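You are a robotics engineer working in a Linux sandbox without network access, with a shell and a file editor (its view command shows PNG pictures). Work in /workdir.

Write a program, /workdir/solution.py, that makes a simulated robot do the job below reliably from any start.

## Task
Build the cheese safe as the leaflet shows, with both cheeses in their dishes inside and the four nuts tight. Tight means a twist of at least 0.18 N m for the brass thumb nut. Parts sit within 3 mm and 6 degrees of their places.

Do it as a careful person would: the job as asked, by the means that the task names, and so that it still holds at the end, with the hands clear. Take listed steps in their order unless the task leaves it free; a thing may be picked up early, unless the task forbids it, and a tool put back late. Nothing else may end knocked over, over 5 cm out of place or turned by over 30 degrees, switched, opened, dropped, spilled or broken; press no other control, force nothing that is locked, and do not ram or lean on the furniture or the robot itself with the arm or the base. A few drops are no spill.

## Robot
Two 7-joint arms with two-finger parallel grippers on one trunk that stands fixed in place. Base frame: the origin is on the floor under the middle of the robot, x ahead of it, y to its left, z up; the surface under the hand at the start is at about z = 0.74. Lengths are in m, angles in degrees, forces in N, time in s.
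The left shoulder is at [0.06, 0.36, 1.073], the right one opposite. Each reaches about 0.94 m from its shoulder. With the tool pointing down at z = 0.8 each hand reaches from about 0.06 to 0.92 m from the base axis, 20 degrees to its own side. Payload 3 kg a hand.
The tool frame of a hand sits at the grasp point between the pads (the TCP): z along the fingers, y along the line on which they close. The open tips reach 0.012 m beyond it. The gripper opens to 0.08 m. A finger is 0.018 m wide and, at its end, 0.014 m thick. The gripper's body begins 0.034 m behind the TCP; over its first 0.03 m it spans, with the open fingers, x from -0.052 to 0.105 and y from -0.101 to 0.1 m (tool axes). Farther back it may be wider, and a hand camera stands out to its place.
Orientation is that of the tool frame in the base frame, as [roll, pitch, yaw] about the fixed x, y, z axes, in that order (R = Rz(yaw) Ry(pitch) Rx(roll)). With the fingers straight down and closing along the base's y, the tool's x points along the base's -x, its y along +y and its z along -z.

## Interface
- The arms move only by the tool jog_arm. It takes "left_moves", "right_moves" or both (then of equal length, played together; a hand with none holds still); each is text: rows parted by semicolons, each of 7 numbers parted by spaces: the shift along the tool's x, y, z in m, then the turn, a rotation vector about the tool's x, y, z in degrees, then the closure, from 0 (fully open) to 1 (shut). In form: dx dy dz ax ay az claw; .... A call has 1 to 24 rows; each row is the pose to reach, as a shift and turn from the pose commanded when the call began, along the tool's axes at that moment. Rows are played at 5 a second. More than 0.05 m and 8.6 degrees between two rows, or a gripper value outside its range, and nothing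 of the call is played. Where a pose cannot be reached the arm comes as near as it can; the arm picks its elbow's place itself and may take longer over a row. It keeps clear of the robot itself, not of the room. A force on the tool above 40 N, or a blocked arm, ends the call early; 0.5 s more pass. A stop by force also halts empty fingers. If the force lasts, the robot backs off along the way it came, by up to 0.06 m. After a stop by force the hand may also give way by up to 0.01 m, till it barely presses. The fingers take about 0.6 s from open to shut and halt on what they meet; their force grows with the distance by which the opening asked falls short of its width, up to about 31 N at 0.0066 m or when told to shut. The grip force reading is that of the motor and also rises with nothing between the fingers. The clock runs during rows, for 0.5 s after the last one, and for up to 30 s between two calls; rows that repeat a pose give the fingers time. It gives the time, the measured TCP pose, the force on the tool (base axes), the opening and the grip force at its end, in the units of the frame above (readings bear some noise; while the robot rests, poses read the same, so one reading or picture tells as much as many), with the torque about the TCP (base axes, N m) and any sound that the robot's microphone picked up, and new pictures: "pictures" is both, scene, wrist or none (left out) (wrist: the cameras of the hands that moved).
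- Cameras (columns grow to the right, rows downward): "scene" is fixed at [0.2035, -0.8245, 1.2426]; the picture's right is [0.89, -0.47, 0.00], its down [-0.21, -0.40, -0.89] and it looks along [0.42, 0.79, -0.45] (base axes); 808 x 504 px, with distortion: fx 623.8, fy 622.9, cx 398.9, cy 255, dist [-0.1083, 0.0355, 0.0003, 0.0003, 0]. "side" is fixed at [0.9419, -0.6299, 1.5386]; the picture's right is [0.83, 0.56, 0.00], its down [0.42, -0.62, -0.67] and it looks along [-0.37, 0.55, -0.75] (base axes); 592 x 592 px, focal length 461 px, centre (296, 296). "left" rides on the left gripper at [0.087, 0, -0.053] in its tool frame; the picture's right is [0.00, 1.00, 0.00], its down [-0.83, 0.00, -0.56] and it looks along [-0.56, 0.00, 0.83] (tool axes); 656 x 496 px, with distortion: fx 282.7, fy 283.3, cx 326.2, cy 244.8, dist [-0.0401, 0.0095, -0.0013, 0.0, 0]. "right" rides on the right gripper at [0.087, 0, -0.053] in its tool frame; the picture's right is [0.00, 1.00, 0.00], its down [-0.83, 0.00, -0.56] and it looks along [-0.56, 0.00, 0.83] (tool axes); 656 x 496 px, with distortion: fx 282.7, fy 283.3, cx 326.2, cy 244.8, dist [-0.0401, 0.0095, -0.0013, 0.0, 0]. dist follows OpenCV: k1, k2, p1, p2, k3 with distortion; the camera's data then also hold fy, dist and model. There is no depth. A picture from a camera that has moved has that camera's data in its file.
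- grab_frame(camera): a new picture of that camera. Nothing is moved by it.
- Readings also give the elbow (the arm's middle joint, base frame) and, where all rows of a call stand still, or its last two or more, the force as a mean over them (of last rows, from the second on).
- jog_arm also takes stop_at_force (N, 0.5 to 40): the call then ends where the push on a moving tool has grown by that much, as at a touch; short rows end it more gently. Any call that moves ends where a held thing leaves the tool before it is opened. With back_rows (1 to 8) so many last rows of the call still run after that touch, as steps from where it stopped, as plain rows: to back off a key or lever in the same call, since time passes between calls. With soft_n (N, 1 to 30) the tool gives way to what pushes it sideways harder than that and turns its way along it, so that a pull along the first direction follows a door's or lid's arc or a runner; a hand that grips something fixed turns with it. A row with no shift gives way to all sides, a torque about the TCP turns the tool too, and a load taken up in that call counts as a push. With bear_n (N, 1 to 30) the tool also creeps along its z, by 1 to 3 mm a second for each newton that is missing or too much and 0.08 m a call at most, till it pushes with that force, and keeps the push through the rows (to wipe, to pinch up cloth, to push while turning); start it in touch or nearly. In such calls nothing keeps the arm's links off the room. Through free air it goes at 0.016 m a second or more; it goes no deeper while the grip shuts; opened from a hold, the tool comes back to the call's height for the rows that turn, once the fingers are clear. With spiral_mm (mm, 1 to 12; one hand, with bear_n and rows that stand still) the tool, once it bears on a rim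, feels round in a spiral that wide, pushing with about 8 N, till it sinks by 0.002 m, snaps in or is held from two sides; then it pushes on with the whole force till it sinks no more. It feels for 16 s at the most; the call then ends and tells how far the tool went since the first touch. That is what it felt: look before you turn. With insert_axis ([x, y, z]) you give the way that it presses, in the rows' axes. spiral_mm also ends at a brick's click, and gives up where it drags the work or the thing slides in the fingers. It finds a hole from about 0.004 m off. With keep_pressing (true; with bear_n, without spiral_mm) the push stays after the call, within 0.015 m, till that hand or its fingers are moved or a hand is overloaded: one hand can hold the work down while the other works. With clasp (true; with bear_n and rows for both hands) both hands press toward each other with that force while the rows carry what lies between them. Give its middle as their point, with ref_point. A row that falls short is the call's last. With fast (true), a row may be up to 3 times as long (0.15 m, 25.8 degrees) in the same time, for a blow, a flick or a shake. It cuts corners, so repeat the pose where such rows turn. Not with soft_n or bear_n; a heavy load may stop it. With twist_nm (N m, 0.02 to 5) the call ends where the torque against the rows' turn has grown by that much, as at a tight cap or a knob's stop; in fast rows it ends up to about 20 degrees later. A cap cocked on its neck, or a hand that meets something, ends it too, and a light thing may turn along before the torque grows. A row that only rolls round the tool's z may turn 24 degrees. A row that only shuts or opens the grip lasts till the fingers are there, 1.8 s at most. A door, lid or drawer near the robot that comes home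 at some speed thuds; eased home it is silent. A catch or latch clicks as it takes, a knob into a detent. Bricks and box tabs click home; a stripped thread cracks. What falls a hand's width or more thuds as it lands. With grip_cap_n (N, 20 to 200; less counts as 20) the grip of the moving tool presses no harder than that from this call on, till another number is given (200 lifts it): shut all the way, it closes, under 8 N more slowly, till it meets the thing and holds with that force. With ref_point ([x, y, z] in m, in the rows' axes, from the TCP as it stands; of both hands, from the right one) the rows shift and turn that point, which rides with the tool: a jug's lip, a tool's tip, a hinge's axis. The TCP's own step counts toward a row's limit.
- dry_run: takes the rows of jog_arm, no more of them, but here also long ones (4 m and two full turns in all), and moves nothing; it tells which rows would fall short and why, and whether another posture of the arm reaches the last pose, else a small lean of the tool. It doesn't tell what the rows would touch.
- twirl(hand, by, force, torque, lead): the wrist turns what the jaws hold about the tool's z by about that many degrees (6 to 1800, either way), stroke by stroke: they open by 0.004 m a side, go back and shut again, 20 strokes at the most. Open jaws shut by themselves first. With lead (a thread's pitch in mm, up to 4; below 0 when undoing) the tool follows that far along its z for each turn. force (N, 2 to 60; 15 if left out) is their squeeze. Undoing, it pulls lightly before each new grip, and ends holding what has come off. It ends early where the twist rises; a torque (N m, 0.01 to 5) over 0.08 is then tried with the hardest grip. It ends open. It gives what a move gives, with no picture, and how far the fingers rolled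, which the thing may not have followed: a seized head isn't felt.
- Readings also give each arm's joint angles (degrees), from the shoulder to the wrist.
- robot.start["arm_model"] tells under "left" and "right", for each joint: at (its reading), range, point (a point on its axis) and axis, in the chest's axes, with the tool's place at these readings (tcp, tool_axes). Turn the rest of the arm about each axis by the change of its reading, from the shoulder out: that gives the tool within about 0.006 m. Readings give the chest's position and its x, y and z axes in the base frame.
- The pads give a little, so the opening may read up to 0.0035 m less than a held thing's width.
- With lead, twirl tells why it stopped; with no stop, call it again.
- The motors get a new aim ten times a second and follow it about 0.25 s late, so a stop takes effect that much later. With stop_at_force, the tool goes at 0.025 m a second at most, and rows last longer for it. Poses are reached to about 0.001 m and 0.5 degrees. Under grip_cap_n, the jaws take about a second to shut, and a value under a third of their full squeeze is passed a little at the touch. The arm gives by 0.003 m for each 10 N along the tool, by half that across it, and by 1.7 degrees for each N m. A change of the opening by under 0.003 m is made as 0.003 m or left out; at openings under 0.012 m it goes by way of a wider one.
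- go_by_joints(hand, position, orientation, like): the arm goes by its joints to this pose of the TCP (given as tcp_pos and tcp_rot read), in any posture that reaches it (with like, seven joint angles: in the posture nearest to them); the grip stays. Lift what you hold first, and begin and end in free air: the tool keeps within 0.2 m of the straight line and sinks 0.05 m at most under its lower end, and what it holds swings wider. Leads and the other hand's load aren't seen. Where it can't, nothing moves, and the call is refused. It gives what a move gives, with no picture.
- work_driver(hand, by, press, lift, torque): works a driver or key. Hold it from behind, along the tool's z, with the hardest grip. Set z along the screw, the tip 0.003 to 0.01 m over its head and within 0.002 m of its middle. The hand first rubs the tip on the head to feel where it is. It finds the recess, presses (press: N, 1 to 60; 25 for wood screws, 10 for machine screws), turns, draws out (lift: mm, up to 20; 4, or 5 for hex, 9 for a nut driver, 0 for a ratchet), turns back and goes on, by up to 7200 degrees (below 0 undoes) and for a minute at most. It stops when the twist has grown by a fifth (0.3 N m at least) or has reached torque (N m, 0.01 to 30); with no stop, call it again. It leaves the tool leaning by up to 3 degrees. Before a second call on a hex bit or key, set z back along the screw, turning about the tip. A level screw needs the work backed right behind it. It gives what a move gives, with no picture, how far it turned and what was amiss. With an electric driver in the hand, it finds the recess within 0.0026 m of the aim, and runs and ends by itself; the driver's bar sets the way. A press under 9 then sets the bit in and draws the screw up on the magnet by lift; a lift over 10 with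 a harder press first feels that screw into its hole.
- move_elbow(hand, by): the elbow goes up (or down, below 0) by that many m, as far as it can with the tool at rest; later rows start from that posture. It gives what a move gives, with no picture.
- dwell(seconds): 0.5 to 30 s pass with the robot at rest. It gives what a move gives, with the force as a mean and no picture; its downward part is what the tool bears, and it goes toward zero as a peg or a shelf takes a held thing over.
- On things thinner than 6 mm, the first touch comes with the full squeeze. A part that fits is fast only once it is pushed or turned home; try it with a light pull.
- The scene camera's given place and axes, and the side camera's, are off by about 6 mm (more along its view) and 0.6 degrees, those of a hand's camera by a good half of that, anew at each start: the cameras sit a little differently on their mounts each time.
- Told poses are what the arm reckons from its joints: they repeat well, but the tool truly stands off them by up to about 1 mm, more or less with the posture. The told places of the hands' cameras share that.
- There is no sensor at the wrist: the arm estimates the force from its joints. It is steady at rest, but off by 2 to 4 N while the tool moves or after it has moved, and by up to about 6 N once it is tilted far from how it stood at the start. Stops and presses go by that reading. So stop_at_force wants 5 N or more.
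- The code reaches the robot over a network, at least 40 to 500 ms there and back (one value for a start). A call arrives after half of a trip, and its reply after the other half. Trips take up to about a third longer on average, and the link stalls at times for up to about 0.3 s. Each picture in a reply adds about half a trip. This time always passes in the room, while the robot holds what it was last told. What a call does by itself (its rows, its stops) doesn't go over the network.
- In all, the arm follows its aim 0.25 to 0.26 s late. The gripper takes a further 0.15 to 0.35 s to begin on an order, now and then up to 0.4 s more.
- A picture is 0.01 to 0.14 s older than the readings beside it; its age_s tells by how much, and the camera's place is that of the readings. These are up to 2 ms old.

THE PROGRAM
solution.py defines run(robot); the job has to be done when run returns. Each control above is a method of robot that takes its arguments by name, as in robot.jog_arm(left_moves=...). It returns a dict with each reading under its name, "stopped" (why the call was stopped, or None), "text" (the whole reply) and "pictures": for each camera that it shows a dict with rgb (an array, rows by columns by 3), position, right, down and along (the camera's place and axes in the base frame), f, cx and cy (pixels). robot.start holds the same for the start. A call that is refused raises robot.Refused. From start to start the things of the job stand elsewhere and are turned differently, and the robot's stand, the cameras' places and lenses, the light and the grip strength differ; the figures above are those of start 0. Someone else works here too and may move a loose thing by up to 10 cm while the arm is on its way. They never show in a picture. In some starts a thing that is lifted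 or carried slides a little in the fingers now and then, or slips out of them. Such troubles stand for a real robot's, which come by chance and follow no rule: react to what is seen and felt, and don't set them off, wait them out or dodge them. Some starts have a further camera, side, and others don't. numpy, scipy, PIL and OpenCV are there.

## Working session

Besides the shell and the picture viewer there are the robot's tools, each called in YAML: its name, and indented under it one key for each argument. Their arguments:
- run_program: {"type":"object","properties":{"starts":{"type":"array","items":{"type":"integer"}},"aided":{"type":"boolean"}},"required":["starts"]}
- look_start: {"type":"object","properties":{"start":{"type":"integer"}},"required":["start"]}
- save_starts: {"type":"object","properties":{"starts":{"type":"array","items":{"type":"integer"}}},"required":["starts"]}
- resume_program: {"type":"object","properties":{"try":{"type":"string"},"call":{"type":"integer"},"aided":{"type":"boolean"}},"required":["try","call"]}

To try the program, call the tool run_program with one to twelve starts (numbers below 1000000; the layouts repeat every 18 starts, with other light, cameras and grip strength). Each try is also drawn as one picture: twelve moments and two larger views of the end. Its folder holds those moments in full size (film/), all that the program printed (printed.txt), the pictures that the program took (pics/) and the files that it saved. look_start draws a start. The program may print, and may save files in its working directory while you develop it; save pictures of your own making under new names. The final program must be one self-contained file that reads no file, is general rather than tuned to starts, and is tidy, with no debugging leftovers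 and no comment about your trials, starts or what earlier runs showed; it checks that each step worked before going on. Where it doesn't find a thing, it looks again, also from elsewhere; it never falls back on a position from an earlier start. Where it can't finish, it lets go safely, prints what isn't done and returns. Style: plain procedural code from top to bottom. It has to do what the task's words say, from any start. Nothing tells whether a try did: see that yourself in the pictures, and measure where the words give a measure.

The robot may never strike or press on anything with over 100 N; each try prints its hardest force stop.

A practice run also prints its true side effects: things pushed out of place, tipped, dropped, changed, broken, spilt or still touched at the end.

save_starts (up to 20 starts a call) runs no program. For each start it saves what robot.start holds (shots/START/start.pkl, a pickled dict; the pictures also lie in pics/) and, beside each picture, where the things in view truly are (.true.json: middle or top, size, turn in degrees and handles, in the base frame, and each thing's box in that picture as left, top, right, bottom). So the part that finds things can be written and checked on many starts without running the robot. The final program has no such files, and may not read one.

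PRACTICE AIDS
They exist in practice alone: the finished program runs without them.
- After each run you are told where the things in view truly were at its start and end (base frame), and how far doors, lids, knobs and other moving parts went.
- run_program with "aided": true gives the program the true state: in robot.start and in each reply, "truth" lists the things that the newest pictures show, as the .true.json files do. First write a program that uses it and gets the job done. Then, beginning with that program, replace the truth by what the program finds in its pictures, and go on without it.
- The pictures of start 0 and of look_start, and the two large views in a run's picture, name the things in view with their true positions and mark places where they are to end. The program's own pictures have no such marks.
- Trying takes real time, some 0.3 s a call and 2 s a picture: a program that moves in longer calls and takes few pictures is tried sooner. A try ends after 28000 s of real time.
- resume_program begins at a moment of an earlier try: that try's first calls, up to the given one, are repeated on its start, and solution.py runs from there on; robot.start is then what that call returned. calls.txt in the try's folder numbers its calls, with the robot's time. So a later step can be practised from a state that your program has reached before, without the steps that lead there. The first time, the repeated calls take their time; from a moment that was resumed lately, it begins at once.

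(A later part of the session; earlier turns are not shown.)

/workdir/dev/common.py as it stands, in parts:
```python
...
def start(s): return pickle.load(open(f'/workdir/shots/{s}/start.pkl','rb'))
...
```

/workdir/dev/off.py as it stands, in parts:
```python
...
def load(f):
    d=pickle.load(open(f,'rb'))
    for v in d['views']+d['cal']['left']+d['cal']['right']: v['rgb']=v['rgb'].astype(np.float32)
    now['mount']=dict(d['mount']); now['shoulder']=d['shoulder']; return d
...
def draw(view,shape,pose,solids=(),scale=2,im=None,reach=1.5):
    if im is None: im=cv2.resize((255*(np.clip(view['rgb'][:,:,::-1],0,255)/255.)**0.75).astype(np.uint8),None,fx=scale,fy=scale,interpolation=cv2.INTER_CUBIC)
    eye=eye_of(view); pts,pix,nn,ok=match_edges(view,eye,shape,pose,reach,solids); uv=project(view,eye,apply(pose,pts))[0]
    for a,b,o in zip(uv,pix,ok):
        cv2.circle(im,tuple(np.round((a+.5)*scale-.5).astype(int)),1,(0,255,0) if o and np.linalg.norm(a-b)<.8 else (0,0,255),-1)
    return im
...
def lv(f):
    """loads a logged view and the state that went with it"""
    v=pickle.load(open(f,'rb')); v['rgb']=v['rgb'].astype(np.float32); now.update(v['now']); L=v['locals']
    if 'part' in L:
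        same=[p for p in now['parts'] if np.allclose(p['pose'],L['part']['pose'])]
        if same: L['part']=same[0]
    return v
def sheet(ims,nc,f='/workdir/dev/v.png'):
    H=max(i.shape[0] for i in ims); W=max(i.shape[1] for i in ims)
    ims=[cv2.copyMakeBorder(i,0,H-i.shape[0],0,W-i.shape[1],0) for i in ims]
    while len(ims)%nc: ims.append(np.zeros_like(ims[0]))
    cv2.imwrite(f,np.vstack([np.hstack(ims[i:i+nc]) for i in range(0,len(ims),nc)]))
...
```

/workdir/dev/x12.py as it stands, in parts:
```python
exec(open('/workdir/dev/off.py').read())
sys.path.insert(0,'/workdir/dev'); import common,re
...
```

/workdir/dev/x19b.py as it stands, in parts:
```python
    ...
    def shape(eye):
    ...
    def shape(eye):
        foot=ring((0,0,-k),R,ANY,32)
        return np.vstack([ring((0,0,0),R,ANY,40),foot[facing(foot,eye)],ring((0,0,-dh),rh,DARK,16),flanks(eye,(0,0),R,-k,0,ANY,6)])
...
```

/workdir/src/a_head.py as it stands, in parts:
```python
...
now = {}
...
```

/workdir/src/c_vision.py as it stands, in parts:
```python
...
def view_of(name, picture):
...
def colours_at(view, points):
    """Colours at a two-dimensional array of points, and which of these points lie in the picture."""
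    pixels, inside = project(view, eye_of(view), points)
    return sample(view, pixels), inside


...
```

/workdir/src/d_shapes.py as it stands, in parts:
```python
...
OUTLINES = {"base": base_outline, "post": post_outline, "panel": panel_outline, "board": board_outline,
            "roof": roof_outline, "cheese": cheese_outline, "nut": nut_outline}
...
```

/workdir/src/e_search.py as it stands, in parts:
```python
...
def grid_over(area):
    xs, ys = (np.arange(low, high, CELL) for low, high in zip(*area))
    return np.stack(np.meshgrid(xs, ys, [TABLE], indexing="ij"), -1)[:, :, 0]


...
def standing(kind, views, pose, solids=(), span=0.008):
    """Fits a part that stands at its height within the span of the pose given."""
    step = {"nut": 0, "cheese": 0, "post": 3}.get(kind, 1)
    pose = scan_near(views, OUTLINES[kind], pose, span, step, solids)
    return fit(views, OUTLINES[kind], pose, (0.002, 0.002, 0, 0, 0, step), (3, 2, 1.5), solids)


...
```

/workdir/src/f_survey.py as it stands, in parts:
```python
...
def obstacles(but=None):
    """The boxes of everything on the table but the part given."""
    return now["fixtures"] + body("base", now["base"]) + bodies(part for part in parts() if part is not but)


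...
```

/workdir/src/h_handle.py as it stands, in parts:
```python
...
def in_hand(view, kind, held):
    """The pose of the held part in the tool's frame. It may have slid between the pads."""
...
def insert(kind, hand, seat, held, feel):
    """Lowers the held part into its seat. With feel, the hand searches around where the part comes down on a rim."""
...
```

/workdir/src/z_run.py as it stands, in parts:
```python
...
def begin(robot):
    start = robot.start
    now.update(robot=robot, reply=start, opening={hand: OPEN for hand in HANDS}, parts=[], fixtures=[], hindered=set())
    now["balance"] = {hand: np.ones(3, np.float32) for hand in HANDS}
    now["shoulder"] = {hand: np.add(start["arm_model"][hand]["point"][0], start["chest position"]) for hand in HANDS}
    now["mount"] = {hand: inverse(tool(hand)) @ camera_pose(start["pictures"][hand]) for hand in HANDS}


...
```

```bash
cd /workdir && head -4 runs/020_start115/track.txt | cut -c1-200; head -5 runs/020_start115/log.txt | cut -c1-300; grep -h -A1 "SLIP" runs/020_start12[02]/log.txt | cut -c1-400; ls runs/020_start115/ | head -20; ls runs/020_start115/pics | head
```

```text
1 move_both l t=1.0 p [348.3 663.8 993.7] rot [-179.7    0.2 -179.4] w 80.1 F [0.8 1.1 0.7] elbow [  57  352 1399] q [-49 -16   2 148   2  48 -47]
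1 move_both r t=1.0 p [ 573.8 -177.  1084.8] rot [-179.6   -1.5  180. ] w 80.1 F [ 2.1  0.8 -2.2] elbow [ 136 -333 1389] q [ 16   0   4 116   0  65  20]
4 move_both l t=2.3 p [ 359.5  606.5 1023.7] rot [ 179.2   -2.9 -178.8] w 80.1 F [-1.2  1.8  1. ] elbow [  32  316 1395] q [-46 -24   7 150   1  55 -38]
4 move_both r t=2.3 p [ 533.4 -223.8 1105.3] rot [ 179.9   -5.  -179.9] w 80.1 F [0.6 0.7 1.9] elbow [  97 -348 1397] q [ 14  -8   2 122   2  71  15]
[1] EVENT jog_arm STOPPED stopped in row 2 (left hand): the force on the tool passed its limit at 40 N (the readings are from after the stop); the commanded pose is now the mea
[4] EVENT jog_arm STOPPED stopped in row 3 (left hand): the force on the tool passed its limit at 40 N (the readings are from after the stop); the commanded pose is now the mea
[15]    fit calibrate/base_outline share 0.91 d [-5.9 -4.6  0. ] rot [0.  0.  0.3] at [564.5 103.5 740. ]
[17] STRAIGHTEN left [ -52.   20.   86.  115.  -22.   65. -104.] [  22.    3.    6.  115.    0.   62. -120.]
[27]    fit calibrate/base_outline share 0.93 d [-0.1 -0.1  0. ] rot [ 0.   0.  -0.1] at [564.6 103.6 740. ]
[99] EVENT SLIP post 1.6s [array([575.4, 317.7, 878. ])]
[99] stopped in row 4 (left hand): the held thing left the tool; the commanded pose is now the measured one
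--
[211] EVENT SLIP panel 2.7s [array([694.3, 344.2, 947.2])]
[211] stopped in row 2 (left hand): the held thing left the tool; the commanded pose is now the measured one
--
[36] EVENT SLIP nut 5.4s [array([ 428.1, -147.5, 1019.4])]
[36] stopped in row 9 (left hand): the held thing left the tool; the commanded pose is now the measured one
--
[149] EVENT SLIP post 2.9s [array([445.1, 254.8, 976.5])]
[149] stopped in row 3 (left hand): the held thing left the tool; the commanded pose is now the measured one
calls.txt
cp027.pkl
cp039.pkl
cp055.pkl
cp075.pkl
cp091.pkl
cp109.pkl
cp127.pkl
cp145.pkl
cp162.pkl
cp179.pkl
cp196.pkl
cp213.pkl
cp231.pkl
cp247.pkl
cp262.pkl
cp264.pkl
cp284.pkl
film
film.png
000_left.json
000_left.png
000_right.json
000_right.png
000_scene.json
000_scene.png
000_side.json
000_side.png
002_left.json
002_left.png
```

View /workdir/runs/020_start115/film/00_0s.png

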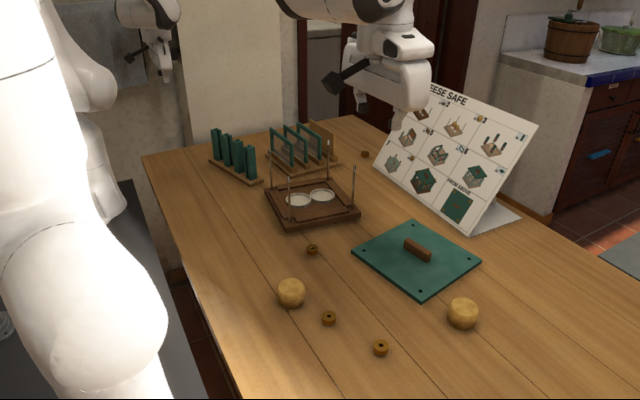

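```bash
cd /workdir && python3 - <<'E'
import pickle,numpy as np,json
np.set_printoptions(precision=2,suppress=True,linewidth=170)
for s in range(18):
    d=pickle.load(open('shots/%d/start.pkl'%s,'rb'))
    print(s,np.array(d['left_tcp_pos']),np.round(d['left_tcp_rot']),np.array(d['right_tcp_pos']),np.round(d['right_tcp_rot']),list(d['pictures']), np.array(d['pictures']['scene']['position']), np.round(d['left_joint angles'])[2], np.round(d['right_joint angles'])[2])
E
python3 - <<'E'
import cv2,numpy as np
ims=[cv2.imread('/workdir/runs/020_start115/pics/%s.png'%n) for n in ('000_left','000_side','002_left','000_scene')]
ims=[cv2.resize(i,(int(i.shape[1]*496/i.shape[0]),496)) for i in ims]
a=np.hstack(ims[:2]);b=np.hstack(ims[2:]);W=max(a.shape[1],b.shape[1])
cv2.imwrite('/workdir/dev/v.png',np.vstack([cv2.copyMakeBorder(x,0,0,0,W-x.shape[1],0) for x in (a,b)]))
E
```

```text
0 [0.49 0.24 1.03] [ 180.    0. -180.] [ 0.51 -0.26  1.07] [ 180.    0. -180.] ['scene', 'right', 'left', 'side'] [ 0.2  -0.82  1.24] 8.0 6.0
1 [0.56 0.28 1.08] [-180.    0.  180.] [ 0.62 -0.32  1.02] [-180.   -0. -180.] ['scene', 'right', 'left', 'side'] [0.89 0.99 1.12] 4.0 -1.0
2 [0.5  0.16 1.08] [180.  -0. 180.] [ 0.62 -0.23  1.08] [-180.    0. -180.] ['scene', 'right', 'left', 'side'] [ 0.05 -1.27  1.3 ] 6.0 5.0
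3 [0.62 0.23 1.03] [-180.    0.  180.] [ 0.57 -0.23  1.06] [180.   0. 180.] ['scene', 'right', 'left', 'side'] [ 0.23 -1.    1.2 ] 5.0 5.0
4 [0.47 0.22 1.02] [180.   0. 180.] [ 0.53 -0.15  1.09] [-180.    0. -180.] ['scene', 'right', 'left', 'side'] [ 0.21 -1.    1.22] 9.0 6.0
5 [0.55 0.42 1.02] [-180.   -0. -180.] [ 0.55 -0.11  1.04] [-180.    0.  180.] ['scene', 'right', 'left', 'side'] [ 0.19 -1.03  1.14] 2.0 4.0
6 [0.6  0.32 0.99] [ 180.    0. -180.] [ 0.48 -0.08  1.02] [180.  -0. 180.] ['scene', 'right', 'left', 'side'] [ 0.11 -1.45  1.54] -0.0 5.0
7 [0.61 0.31 1.03] [-180.    0. -180.] [ 0.56 -0.18  0.99] [ 180.    0. -180.] ['scene', 'right', 'left', 'side'] [ 0.32 -0.89  1.11] -0.0 5.0
8 [0.45 0.26 1.03] [ 180.    0. -180.] [ 0.55 -0.24  1.02] [180.   0. 180.] ['scene', 'right', 'left', 'side'] [-0.15 -1.04  1.38] 8.0 5.0
9 [0.46 0.3  1.09] [ 180.    0. -180.] [ 0.51 -0.11  1.04] [-180.    0.  180.] ['scene', 'right', 'left', 'side'] [ 0.24 -1.14  1.37] 4.0 7.0
10 [0.53 0.15 1.03] [ 180.    0. -180.] [ 0.52 -0.25  1.01] [180.   0. 180.] ['scene', 'right', 'left', 'side'] [-0.04 -0.7   1.26] 5.0 6.0
11 [0.52 0.29 1.  ] [180.   0. 180.] [ 0.6  -0.16  0.99] [-180.    0.  180.] ['scene', 'right', 'left', 'side'] [ 0.37 -0.93  1.28] 5.0 4.0
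12 [0.6  0.34 1.1 ] [-180.   -0. -180.] [ 0.57 -0.15  1.09] [180.   0. 180.] ['scene', 'right', 'left', 'side'] [ 0.22 -1.13  1.36] -0.0 8.0
13 [0.57 0.25 1.01] [ 180.    0. -180.] [ 0.5  -0.29  1.09] [-180.    0. -180.] ['scene', 'right', 'left', 'side'] [-0.07 -1.08  1.39] 5.0 5.0
14 [0.52 0.16 1.02] [ 180.    0. -180.] [ 0.56 -0.29  1.07] [-180.    0.  180.] ['scene', 'right', 'left', 'side'] [ 0.13 -1.3   1.39] 4.0 3.0
15 [0.53 0.26 1.09] [ 180.    0. -180.] [ 0.64 -0.24  1.01] [ 180.    0. -180.] ['scene', 'right', 'left', 'side'] [ 0.43 -0.94  1.29] 6.0 5.0
16 [0.51 0.11 1.07] [ 180.   -0. -180.] [ 0.52 -0.31  1.05] [180.   0. 180.] ['scene', 'right', 'left', 'side'] [ 0.33 -1.02  1.16] 5.0 5.0
17 [0.57 0.24 1.05] [ 180.    0. -180.] [ 0.62 -0.29  1.03] [-180.    0. -180.] ['scene', 'right', 'left', 'side'] [ 0.01 -0.92  1.08] 7.0 2.0
```

View /workdir/dev/v.png

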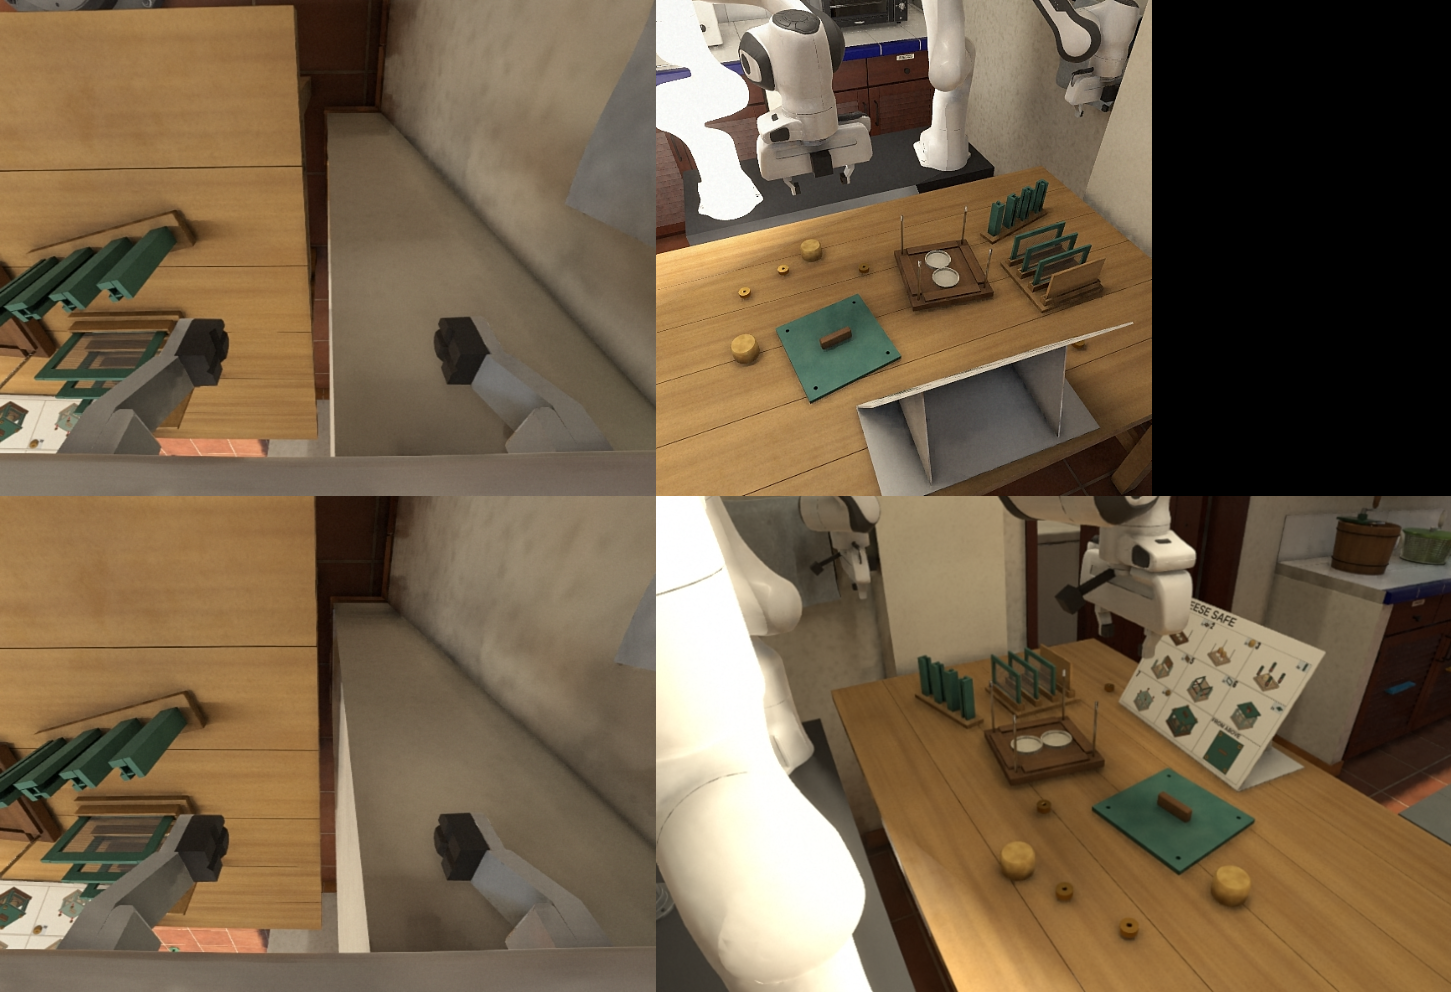

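```bash
cd /workdir && cat > dev/x13.py <<'E'
exec(open('/workdir/dev/off.py').read())
sys.path.insert(0,'/workdir/dev'); import common
ims=[]
for s in range(18):
    d=common.start(s); begin(type('R',(),{'start':d}))
    g=grid_over(((0.1,-0.9),(1.2,0.9)))[::2,::2]
    acc=np.zeros(g.shape); W=np.zeros(g.shape[:2])
    for cam in ('side','scene'):
        now['balance'][cam]=np.ones(3,np.float32); v=view_of(cam,d['pictures'][cam]); c,ins=colours_at(v,g)
        use=ins&(W==0); acc[use]=c[use]; W[use]=1
    im=np.ascontiguousarray(acc[::-1,::-1,::-1].clip(0,255).astype(np.uint8))
    for y in (-0.58,0.58): cv2.line(im,(int((0.9-y)/0.004),0),(int((0.9-y)/0.004),300),(0,0,255),1)
    cv2.putText(im,str(s),(5,20),0,0.7,(255,255,255),2); ims.append(cv2.resize(im,None,fx=.8,fy=.8))
sheet(ims,4)
E
python3 dev/x13.py
```

```text
(no output)
```

View /workdir/dev/v.png

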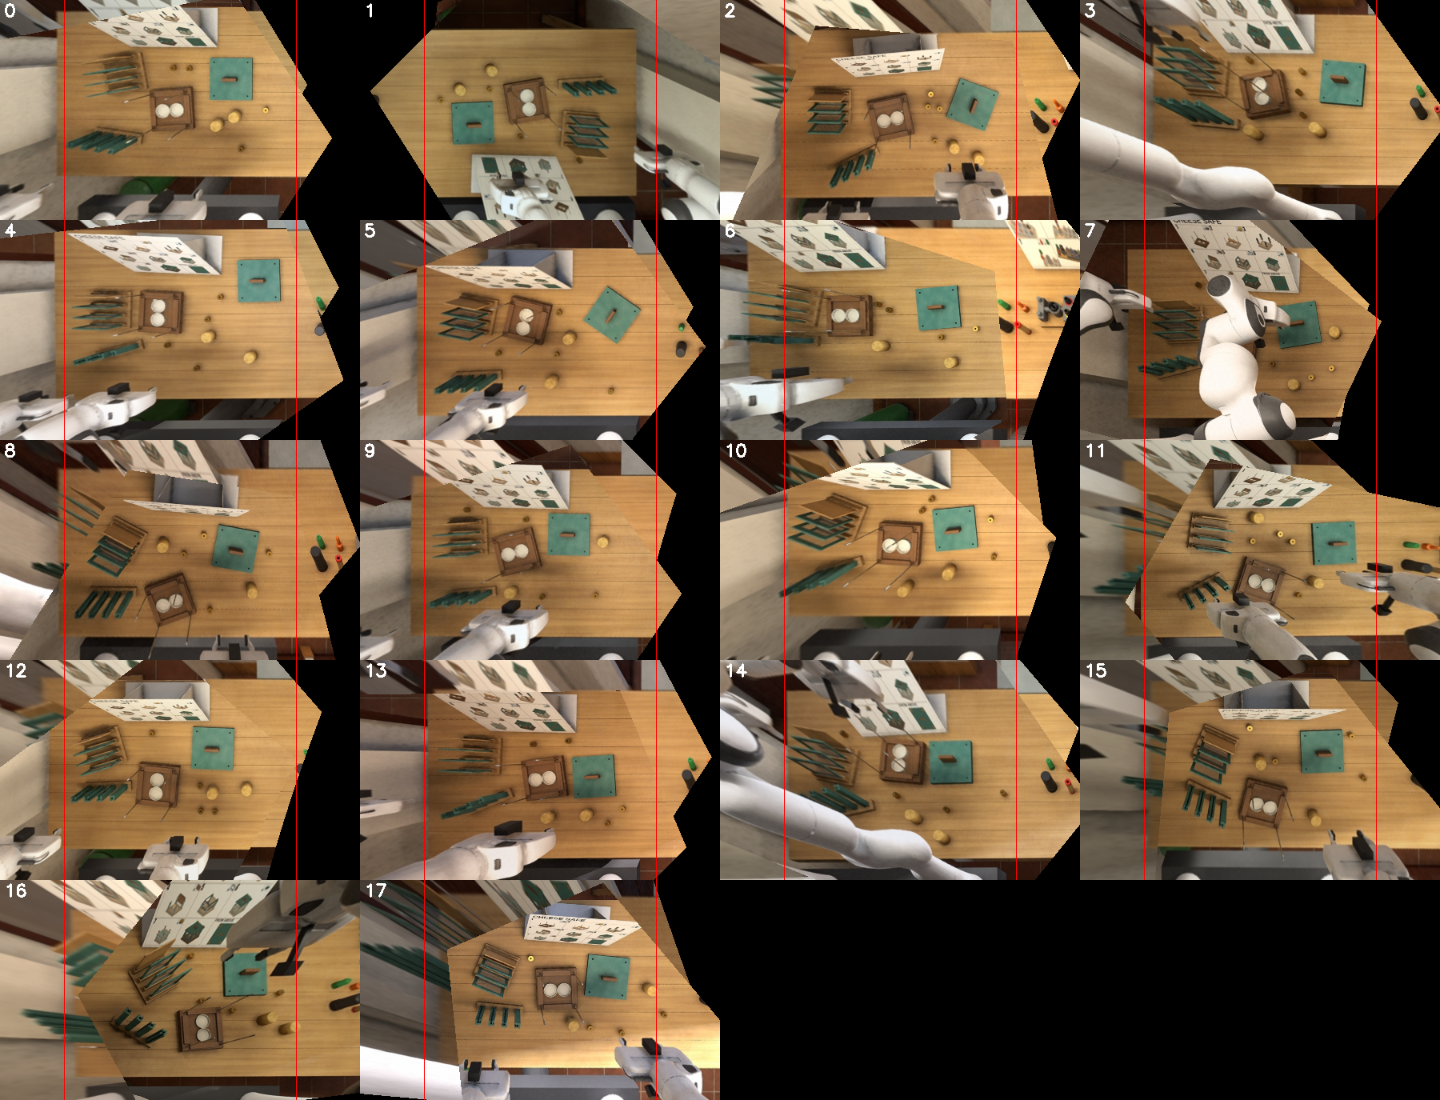

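```bash
cd /workdir && ls runs/020_start120/pics | grep png | tail -12; ls runs/020_start122/pics | grep png | tail -9; python3 - <<'E'
import cv2,numpy as np,glob
ims=[]
for r,ns in (('120',(217,219)),('122',(155,157))):
    fs=sorted(glob.glob('/workdir/runs/020_start%s/v*.pkl'%r)); print(fs[-7:])
    import pickle
    for f in fs[-6:-4]:
        v=pickle.load(open(f,'rb')); ims.append((255*(np.clip(v['rgb'].astype(np.float32)[:,:,::-1],0,255)/255)**.8).astype(np.uint8))
cv2.imwrite('/workdir/dev/v.png',np.vstack([np.hstack(ims[:2]),np.hstack(ims[2:])]))
E
```

```text
220_left.png
223_left.png
230_left.png
239_left.png
241_left.png
251_left.png
253_left.png
255_left.png
257_left.png
258_right.png
260_left.png
261_right.png
171_left.png
173_left.png
183_left.png
186_left.png
188_left.png
190_left.png
191_right.png
193_left.png
194_right.png
['/workdir/runs/020_start120/v215.pkl', '/workdir/runs/020_start120/v217.pkl', '/workdir/runs/020_start120/v219.pkl', '/workdir/runs/020_start120/v221.pkl', '/workdir/runs/020_start120/v222.pkl', '/workdir/runs/020_start120/v224.pkl', '/workdir/runs/020_start120/v225.pkl']
['/workdir/runs/020_start122/v153.pkl', '/workdir/runs/020_start122/v155.pkl', '/workdir/runs/020_start122/v157.pkl', '/workdir/runs/020_start122/v159.pkl', '/workdir/runs/020_start122/v160.pkl', '/workdir/runs/020_start122/v162.pkl', '/workdir/runs/020_start122/v163.pkl']
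```

View /workdir/dev/v.png

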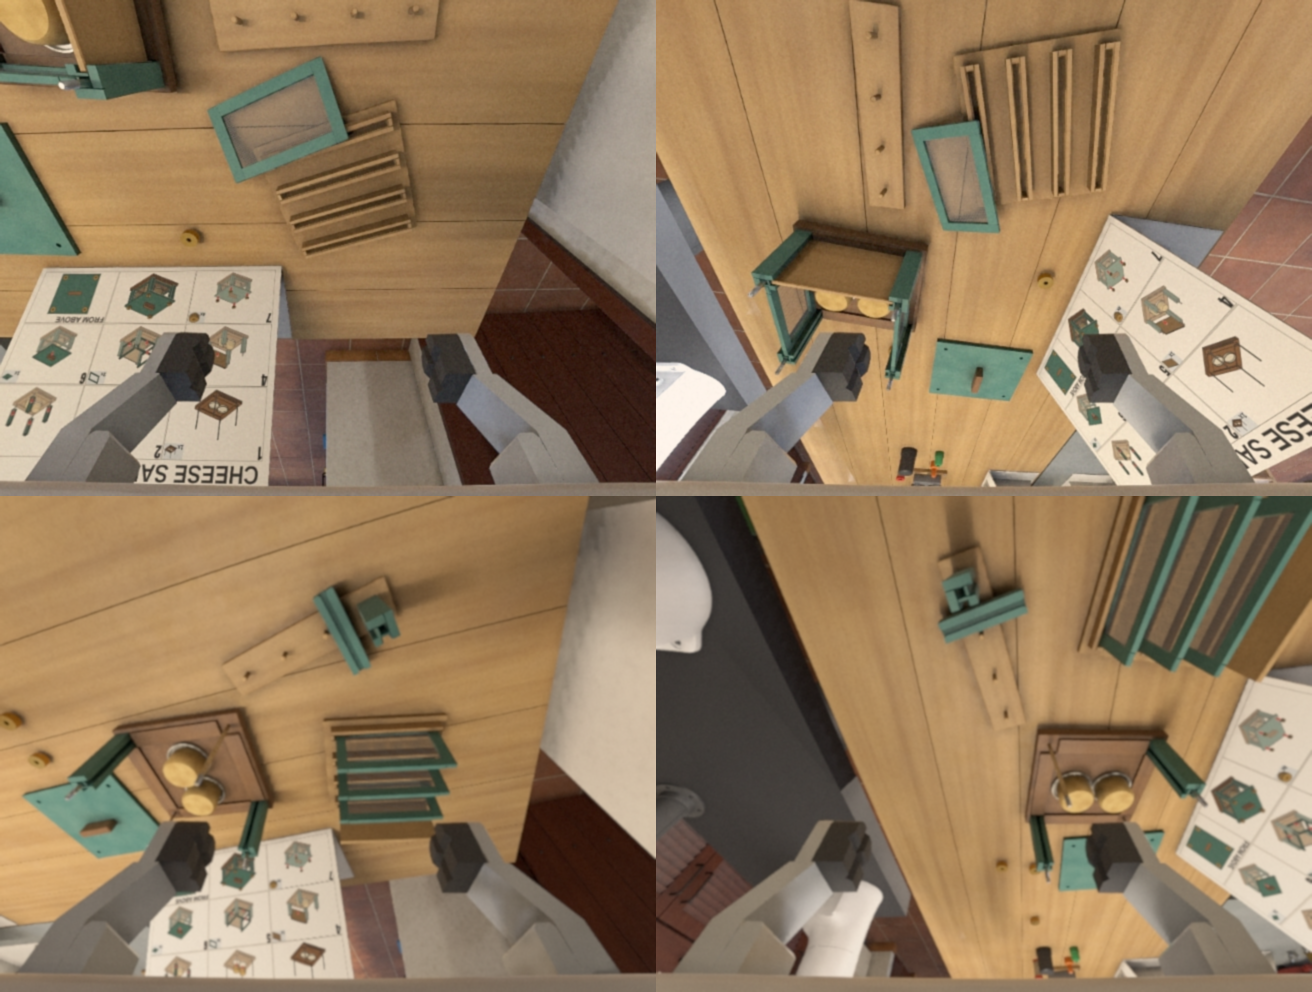

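```bash
cd /workdir && grep -B6 -A4 "EVENT   in_hand" runs/020_start12[02]/log.txt | cut -d: -f2- | sed 's/^runs[^ ]*log.txt-//' | cut -c1-170; echo; grep -B9 -A2 "not sits" runs/020_start113/log.txt | cut -c1-170; echo; grep -B3 -A1 "find_again roof" runs/020_start117/log.txt | cut -c1-170; echo;  grep -B7 -A9 "insert nut False" runs/020_start121/log.txt | cut -c1-170; grep -h "in_hand .* err" runs/020*/log.txt | awk '{ $1=""; print }' | grep -v EVENT | python3 -c "
import sys,re,numpy as np
from collections import defaultdict
D=defaultdict(list)
for l in sys.stdin:
    a=[np.array(x.split(),float) for x in re.findall(r'\[([^\]]*)\]',l)]; D[l.split()[1]].append(np.r_[a[0],a[1]])
np.set_printoptions(precision=1,suppress=True)
for k,v in D.items(): v=np.array(v); print(k,len(v),'mean',v.mean(0),'sd',v.std(0),'max',abs(v).max(0))"
```

```text
[153]    fit sits/post_outline share 0.88 d [-0.1  0.2 -0.3] rot [ 0.   0.  -0.3] at [618.1 155.4 861.3]
[153]   true seat err post [0.2 0.3 0. ] yaw 0 tilt 0 base err [ 0.2 -0.2]
[153] CHECKPOINT fit_part board t=312
[155]    fit standing/board_outline share 0.73 d [-0.7  0.3  0. ] rot [ 0.   0.  -0.5] at [830.4 389.  845. ]
[160]   plan left 180 0 0 1.5 w 0.0054
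[162]    fit in_hand/outline share 0.82 d [-0.9  0.1  0.8] rot [ 0.  -0.8 -0.2] at [515.5  77.3 994.3]
[162] EVENT   in_hand board err [ 1.9 -0.7  0.2] slid [-3.3  0.8  0.6] tilt 0 fitted 0.9
[162]    fit find_safe/safe_outline share 0.71 d [-0.3 -0.4 -1. ] rot [ 0.  0. -0.] at [530.5  80.2 739. ]
 stopped in row 19 (left hand): the force on the tool changed by as muc {}
[166]   insert board True [-0.4 -0.2  1.4] [0.  1.  1.7]
[170]    fit find_safe/safe_outline share 0.78 d [-0.2  0.  -0.6] rot [0. 0. 0.] at [530.7  80.1 739.4]
--
[87]    fit sits/cheese_outline share 0.60 d [0.4 0.7 0.1] rot [0. 0. 0.] at [573.7  -0.9 802.2]
[87]   true seat err cheese [1.8 0.7 0. ] yaw -15 tilt 0 base err [0.1 0.2]
[87] CHECKPOINT fit_part cheese t=211
[90]    fit standing/cheese_outline share 0.82 d [-0.6 -0.1  0. ] rot [0. 0. 0.] at [ 302.7 -235.4  778. ]
[95]   plan right 75 0 0 2.2 w 0.0537
[97]    fit in_hand/outline share 0.91 d [-0.5  0.   0.7] rot [ 0.  -0.1  0. ] at [611.3  -6.7 934.2]
[97] EVENT   in_hand cheese err [-2.2  0.5 -1.2] slid [ 1.8 -0.5  1.9] tilt 1 fitted 0.2
[97]    fit find_safe/safe_outline share 0.83 d [ 0.1 -0.2  1.1] rot [ 0.   0.  -0.3] at [608.   -4.6 741.1]
[99]   insert cheese True [-0.2  0.5  0.2] [ 0.4 -2.2  2.4]
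[103]    fit find_safe/safe_outline share 0.73 d [1.5 0.3 1.4] rot [ 0.   0.  -0.2] at [608.5  -4.8 741.4]
[103]    fit sits/cheese_outline share 0.86 d [-0.7 -0.5  0.6] rot [0. 0. 0.] at [640.7  -7.8 804. ]

[209] CHECKPOINT fit_part panel t=460
[211]    fit standing/panel_outline share 0.87 d [-0.4 -0.2  0. ] rot [0.  0.  0.1] at [651.1 309.6 845. ]
[216]   plan left 180 0 0 0.6 w 0.0053
[218]    fit in_hand/outline share 0.82 d [ 0.1 -0.1  0.6] rot [ 0.1  0.9 -0.2] at [541.7  70.7 997.1]
[218]   in_hand panel err [ 0.8 -0.7  0.4] slid [-0.1  0.5  0.2] tilt 0 fitted 1.0
[218]    fit find_safe/safe_outline share 0.79 d [ 0.6  0.  -1. ] rot [0.  0.  0.1] at [554.8  63.9 739. ]
[222]   insert panel True [0.9 0.3 0.5] [-3.2 -0.3  4.6]
[226]    fit find_safe/safe_outline share 0.75 d [ 0.7 -0.1 -0.2] rot [0.  0.  0.1] at [555.1  64.2 739.8]
[226]    fit sits/panel_outline share 0.76 d [-4.4 -0.9  1.6] rot [ 0.   0.  -0.1] at [541.1 -15.8 862.4]
[226] EVENT not sits panel
[226]   true seat err panel [ 1.4  0.9 -0.5] yaw -0 tilt 0 base err [1.1 0.2]
[226] EVENT find_again panel [536.7 -15.7 860.8]

[237] CHECKPOINT fit_part roof t=466
[241]    fit find_safe/safe_outline share 0.70 d [ 0.1  0.2 -0.9] rot [ 0.  0. -0.] at [557.7  67.3 739.1]
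[243]    fit standing/roof_outline share 0.48 d [-0.7  0.1  0. ] rot [ 0.   0.  -0.2] at [ 722.5 -147.1  750. ]
[243] EVENT find_again roof [ 722.7 -146.4  750. ]
[243] CHECKPOINT find_again t=481

[251]    fit standing/nut_outline share 0.87 d [0.3 0.3 0. ] rot [0. 0. 0.] at [ 460.3 -425.7  756. ]
[256]   plan right 30 0 0 3.7 w 0.0245
[258]    fit in_hand/outline share 0.98 d [-0.1 -0.   0. ] rot [0.  0.3 0. ] at [ 537.   -64.8 1000.2]
[258]   in_hand nut err [-0.1 -0.  -0.2] slid [0.1 0.  0.2] tilt 0 fitted 0.2
[258]    fit find_safe/roof_outline share 0.83 d [ 0.1 -0.3 -0.8] rot [ 0.  0. -0.] at [537.6 -46.2 871.2]
[258]    fit find_safe/tips_outline share 0.89 d [0.1 0.1 0. ] rot [ 0.   0.  -0.1] at [537.7 -45.6 739.2]
[260] jog_arm stop: stopped in row 7 (right hand): the force on the tool changed by as muc {}
[260] EVENT   insert nut False [0.2 0.2 7.1] [ 0.8 -0.3  0.4]
[264]    fit in_hand/outline share 0.96 d [-0. -0.  0.] rot [0. 0. 0.] at [ 538.8  -66.5 1000.2]
[264]   in_hand nut err [-0.6  0.1 -0.1] slid [ 0.6 -0.1  0.1] tilt 1 fitted 0.3
[264]    fit find_safe/roof_outline share 0.87 d [-0.1 -0.7 -0.9] rot [0. 0. 0.] at [537.3 -46.2 871.1]
[264]    fit find_safe/tips_outline share 0.89 d [-0.  0.  0.] rot [0. 0. 0.] at [537.4 -45.6 739.1]
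[266] jog_arm stop: stopped in row 9 (right hand): the force on the tool changed by as muc {}
[266]   insert nut True [ 0.  -0.1 -0.5] [ 0.1 -0.9 -0.5]
[270]    fit find_safe/roof_outline share 0.90 d [ 0.1 -1.1 -1. ] rot [ 0.  0. -0.] at [537.4 -46.  871. ]
[270]    fit find_safe/tips_outline share 0.90 d [ 0.  -0.1  0. ] rot [ 0.  0. -0.] at [537.5 -45.3 739. ]
[270]    fit sits/nut_outline share 0.89 d [-0.  -0.3 -0.1] rot [0. 0. 0.] at [ 466.7 -137.2  893.9]
cheese 15 mean [-1.   0.2  0.3  0.6 -0.1  0.2] sd [0.4 0.5 0.4 0.4 0.3 0.5] max [2.  1.6 1.2 1.4 0.6 1. ]
post 30 mean [-0.9 -0.1  0.6  0.3  0.   0. ] sd [0.4 0.3 0.5 0.5 0.4 0.5] max [1.6 0.6 1.6 1.4 0.7 2.1]
board 6 mean [ 0.1 -0.1  0.7 -0.6  0.1  0.2] sd [0.4 0.5 0.4 0.7 0.5 0.2] max [0.7 0.9 1.4 2.1 0.9 0.6]
panel 20 mean [-0.1 -0.2  0.5 -0.1  0.1  0.6] sd [0.5 0.3 0.6 0.5 0.3 0.4] max [0.9 0.7 1.7 1.2 0.8 1.8]
nut 21 mean [-0.5  0.   0.4  0.3 -0.  -0.2] sd [0.3 0.4 0.4 0.4 0.4 0.6] max [1.1 0.9 0.9 1.1 0.9 1.3]
roof 4 mean [-0.8  0.3  0.6 -0.1 -0.3 -0.1] sd [0.3 0.7 0.2 0.6 0.7 0.2] max [1.3 1.4 0.8 0.8 1.3 0.3]
```

```bash
cd /workdir && cat dev/sv.py; cat > dev/x14.py <<'E'
exec(open('/workdir/dev/off.py').read())
ims=[]
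for f in ('020_start120/v162','020_start122/v097','020_start112/v270'):
    v=lv('/workdir/runs/%s.pkl'%f); L=v['locals']; k=L['kind']; held=L['plan']['held']
    h=in_hand(v,k,held); print(k,(h-held)[:3,3]*1e3)
    ims.append(draw(v,OUTLINES[k],v['tool']@h,scale=1.2))
v=lv('/workdir/runs/020_start117/v243.pkl'); L=v['locals']
p,q=standing('roof',[v],L['part']['pose'],obstacles(L['part'])); print(q)
ims.append(draw(v,roof_outline,p,obstacles(L['part']),scale=1.2))
sheet(ims,2)
E
python3 dev/x14.py
```

```text
# sv.py ncols scale run:call ... draws a logged view with the outlines that were fitted in it
exec(open('/workdir/dev/off.py').read())
nc=int(sys.argv[1]); sc=float(sys.argv[2]); ims=[]
for a in sys.argv[3:]:
    r,c,*cr=a.split(':'); v=lv(glob.glob('/workdir/runs/%s/v%03d.pkl'%(r,int(c)))[0]); L=v['locals']; im=None; S=int(np.ceil(sc))
    kind=L.get('kind'); focus=now['base'][:3,3]
    if v['caller']=='take' and gap(v['tool'],L['part']['pose'])<.1:
        p,q=standing(kind,[v],L['part']['pose'],obstacles(L['part'])); im=draw(v,OUTLINES[kind],p,obstacles(L['part']),S); focus=p[:3,3]
    else:
        sol=[]
        if v['caller']=='put':
            now['reply']={}; p=v['tool']@in_hand(v,kind,L['plan']['held']); im=draw(v,OUTLINES[kind],p,(),S); sol=body(kind,p)
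        if v['caller']=='sits': im=draw(v,OUTLINES[kind],L['part']['pose'],cores(parts(done=True)),S)
        find_safe(v,sol)
        if parts('roof',True):
            im=draw(v,roof_outline,parts('roof')[0]['pose'],sol,S,im); im=draw(v,tips_outline,now['base'],sol+bodies(parts('nut',True)),S,im)
        else: im=draw(v,safe_outline,now['base'],sol+cores(parts(done=True)),S,im)
    if cr: x0,y0,x1,y1=map(int,cr[0].split(',')); im=im[y0*S:y1*S,x0*S:x1*S]
    im=cv2.resize(im,None,fx=sc/S,fy=sc/S,interpolation=cv2.INTER_AREA); cv2.putText(im,a,(3,16),0,.55,(255,255,255),2); ims.append(im)
sheet(ims,nc)
board [-0.7591  0.0919  0.7833]
cheese [-0.4216  0.0411  0.6696]
roof [-2.8786 -0.0624  1.0482]
0.4759036144578313
```

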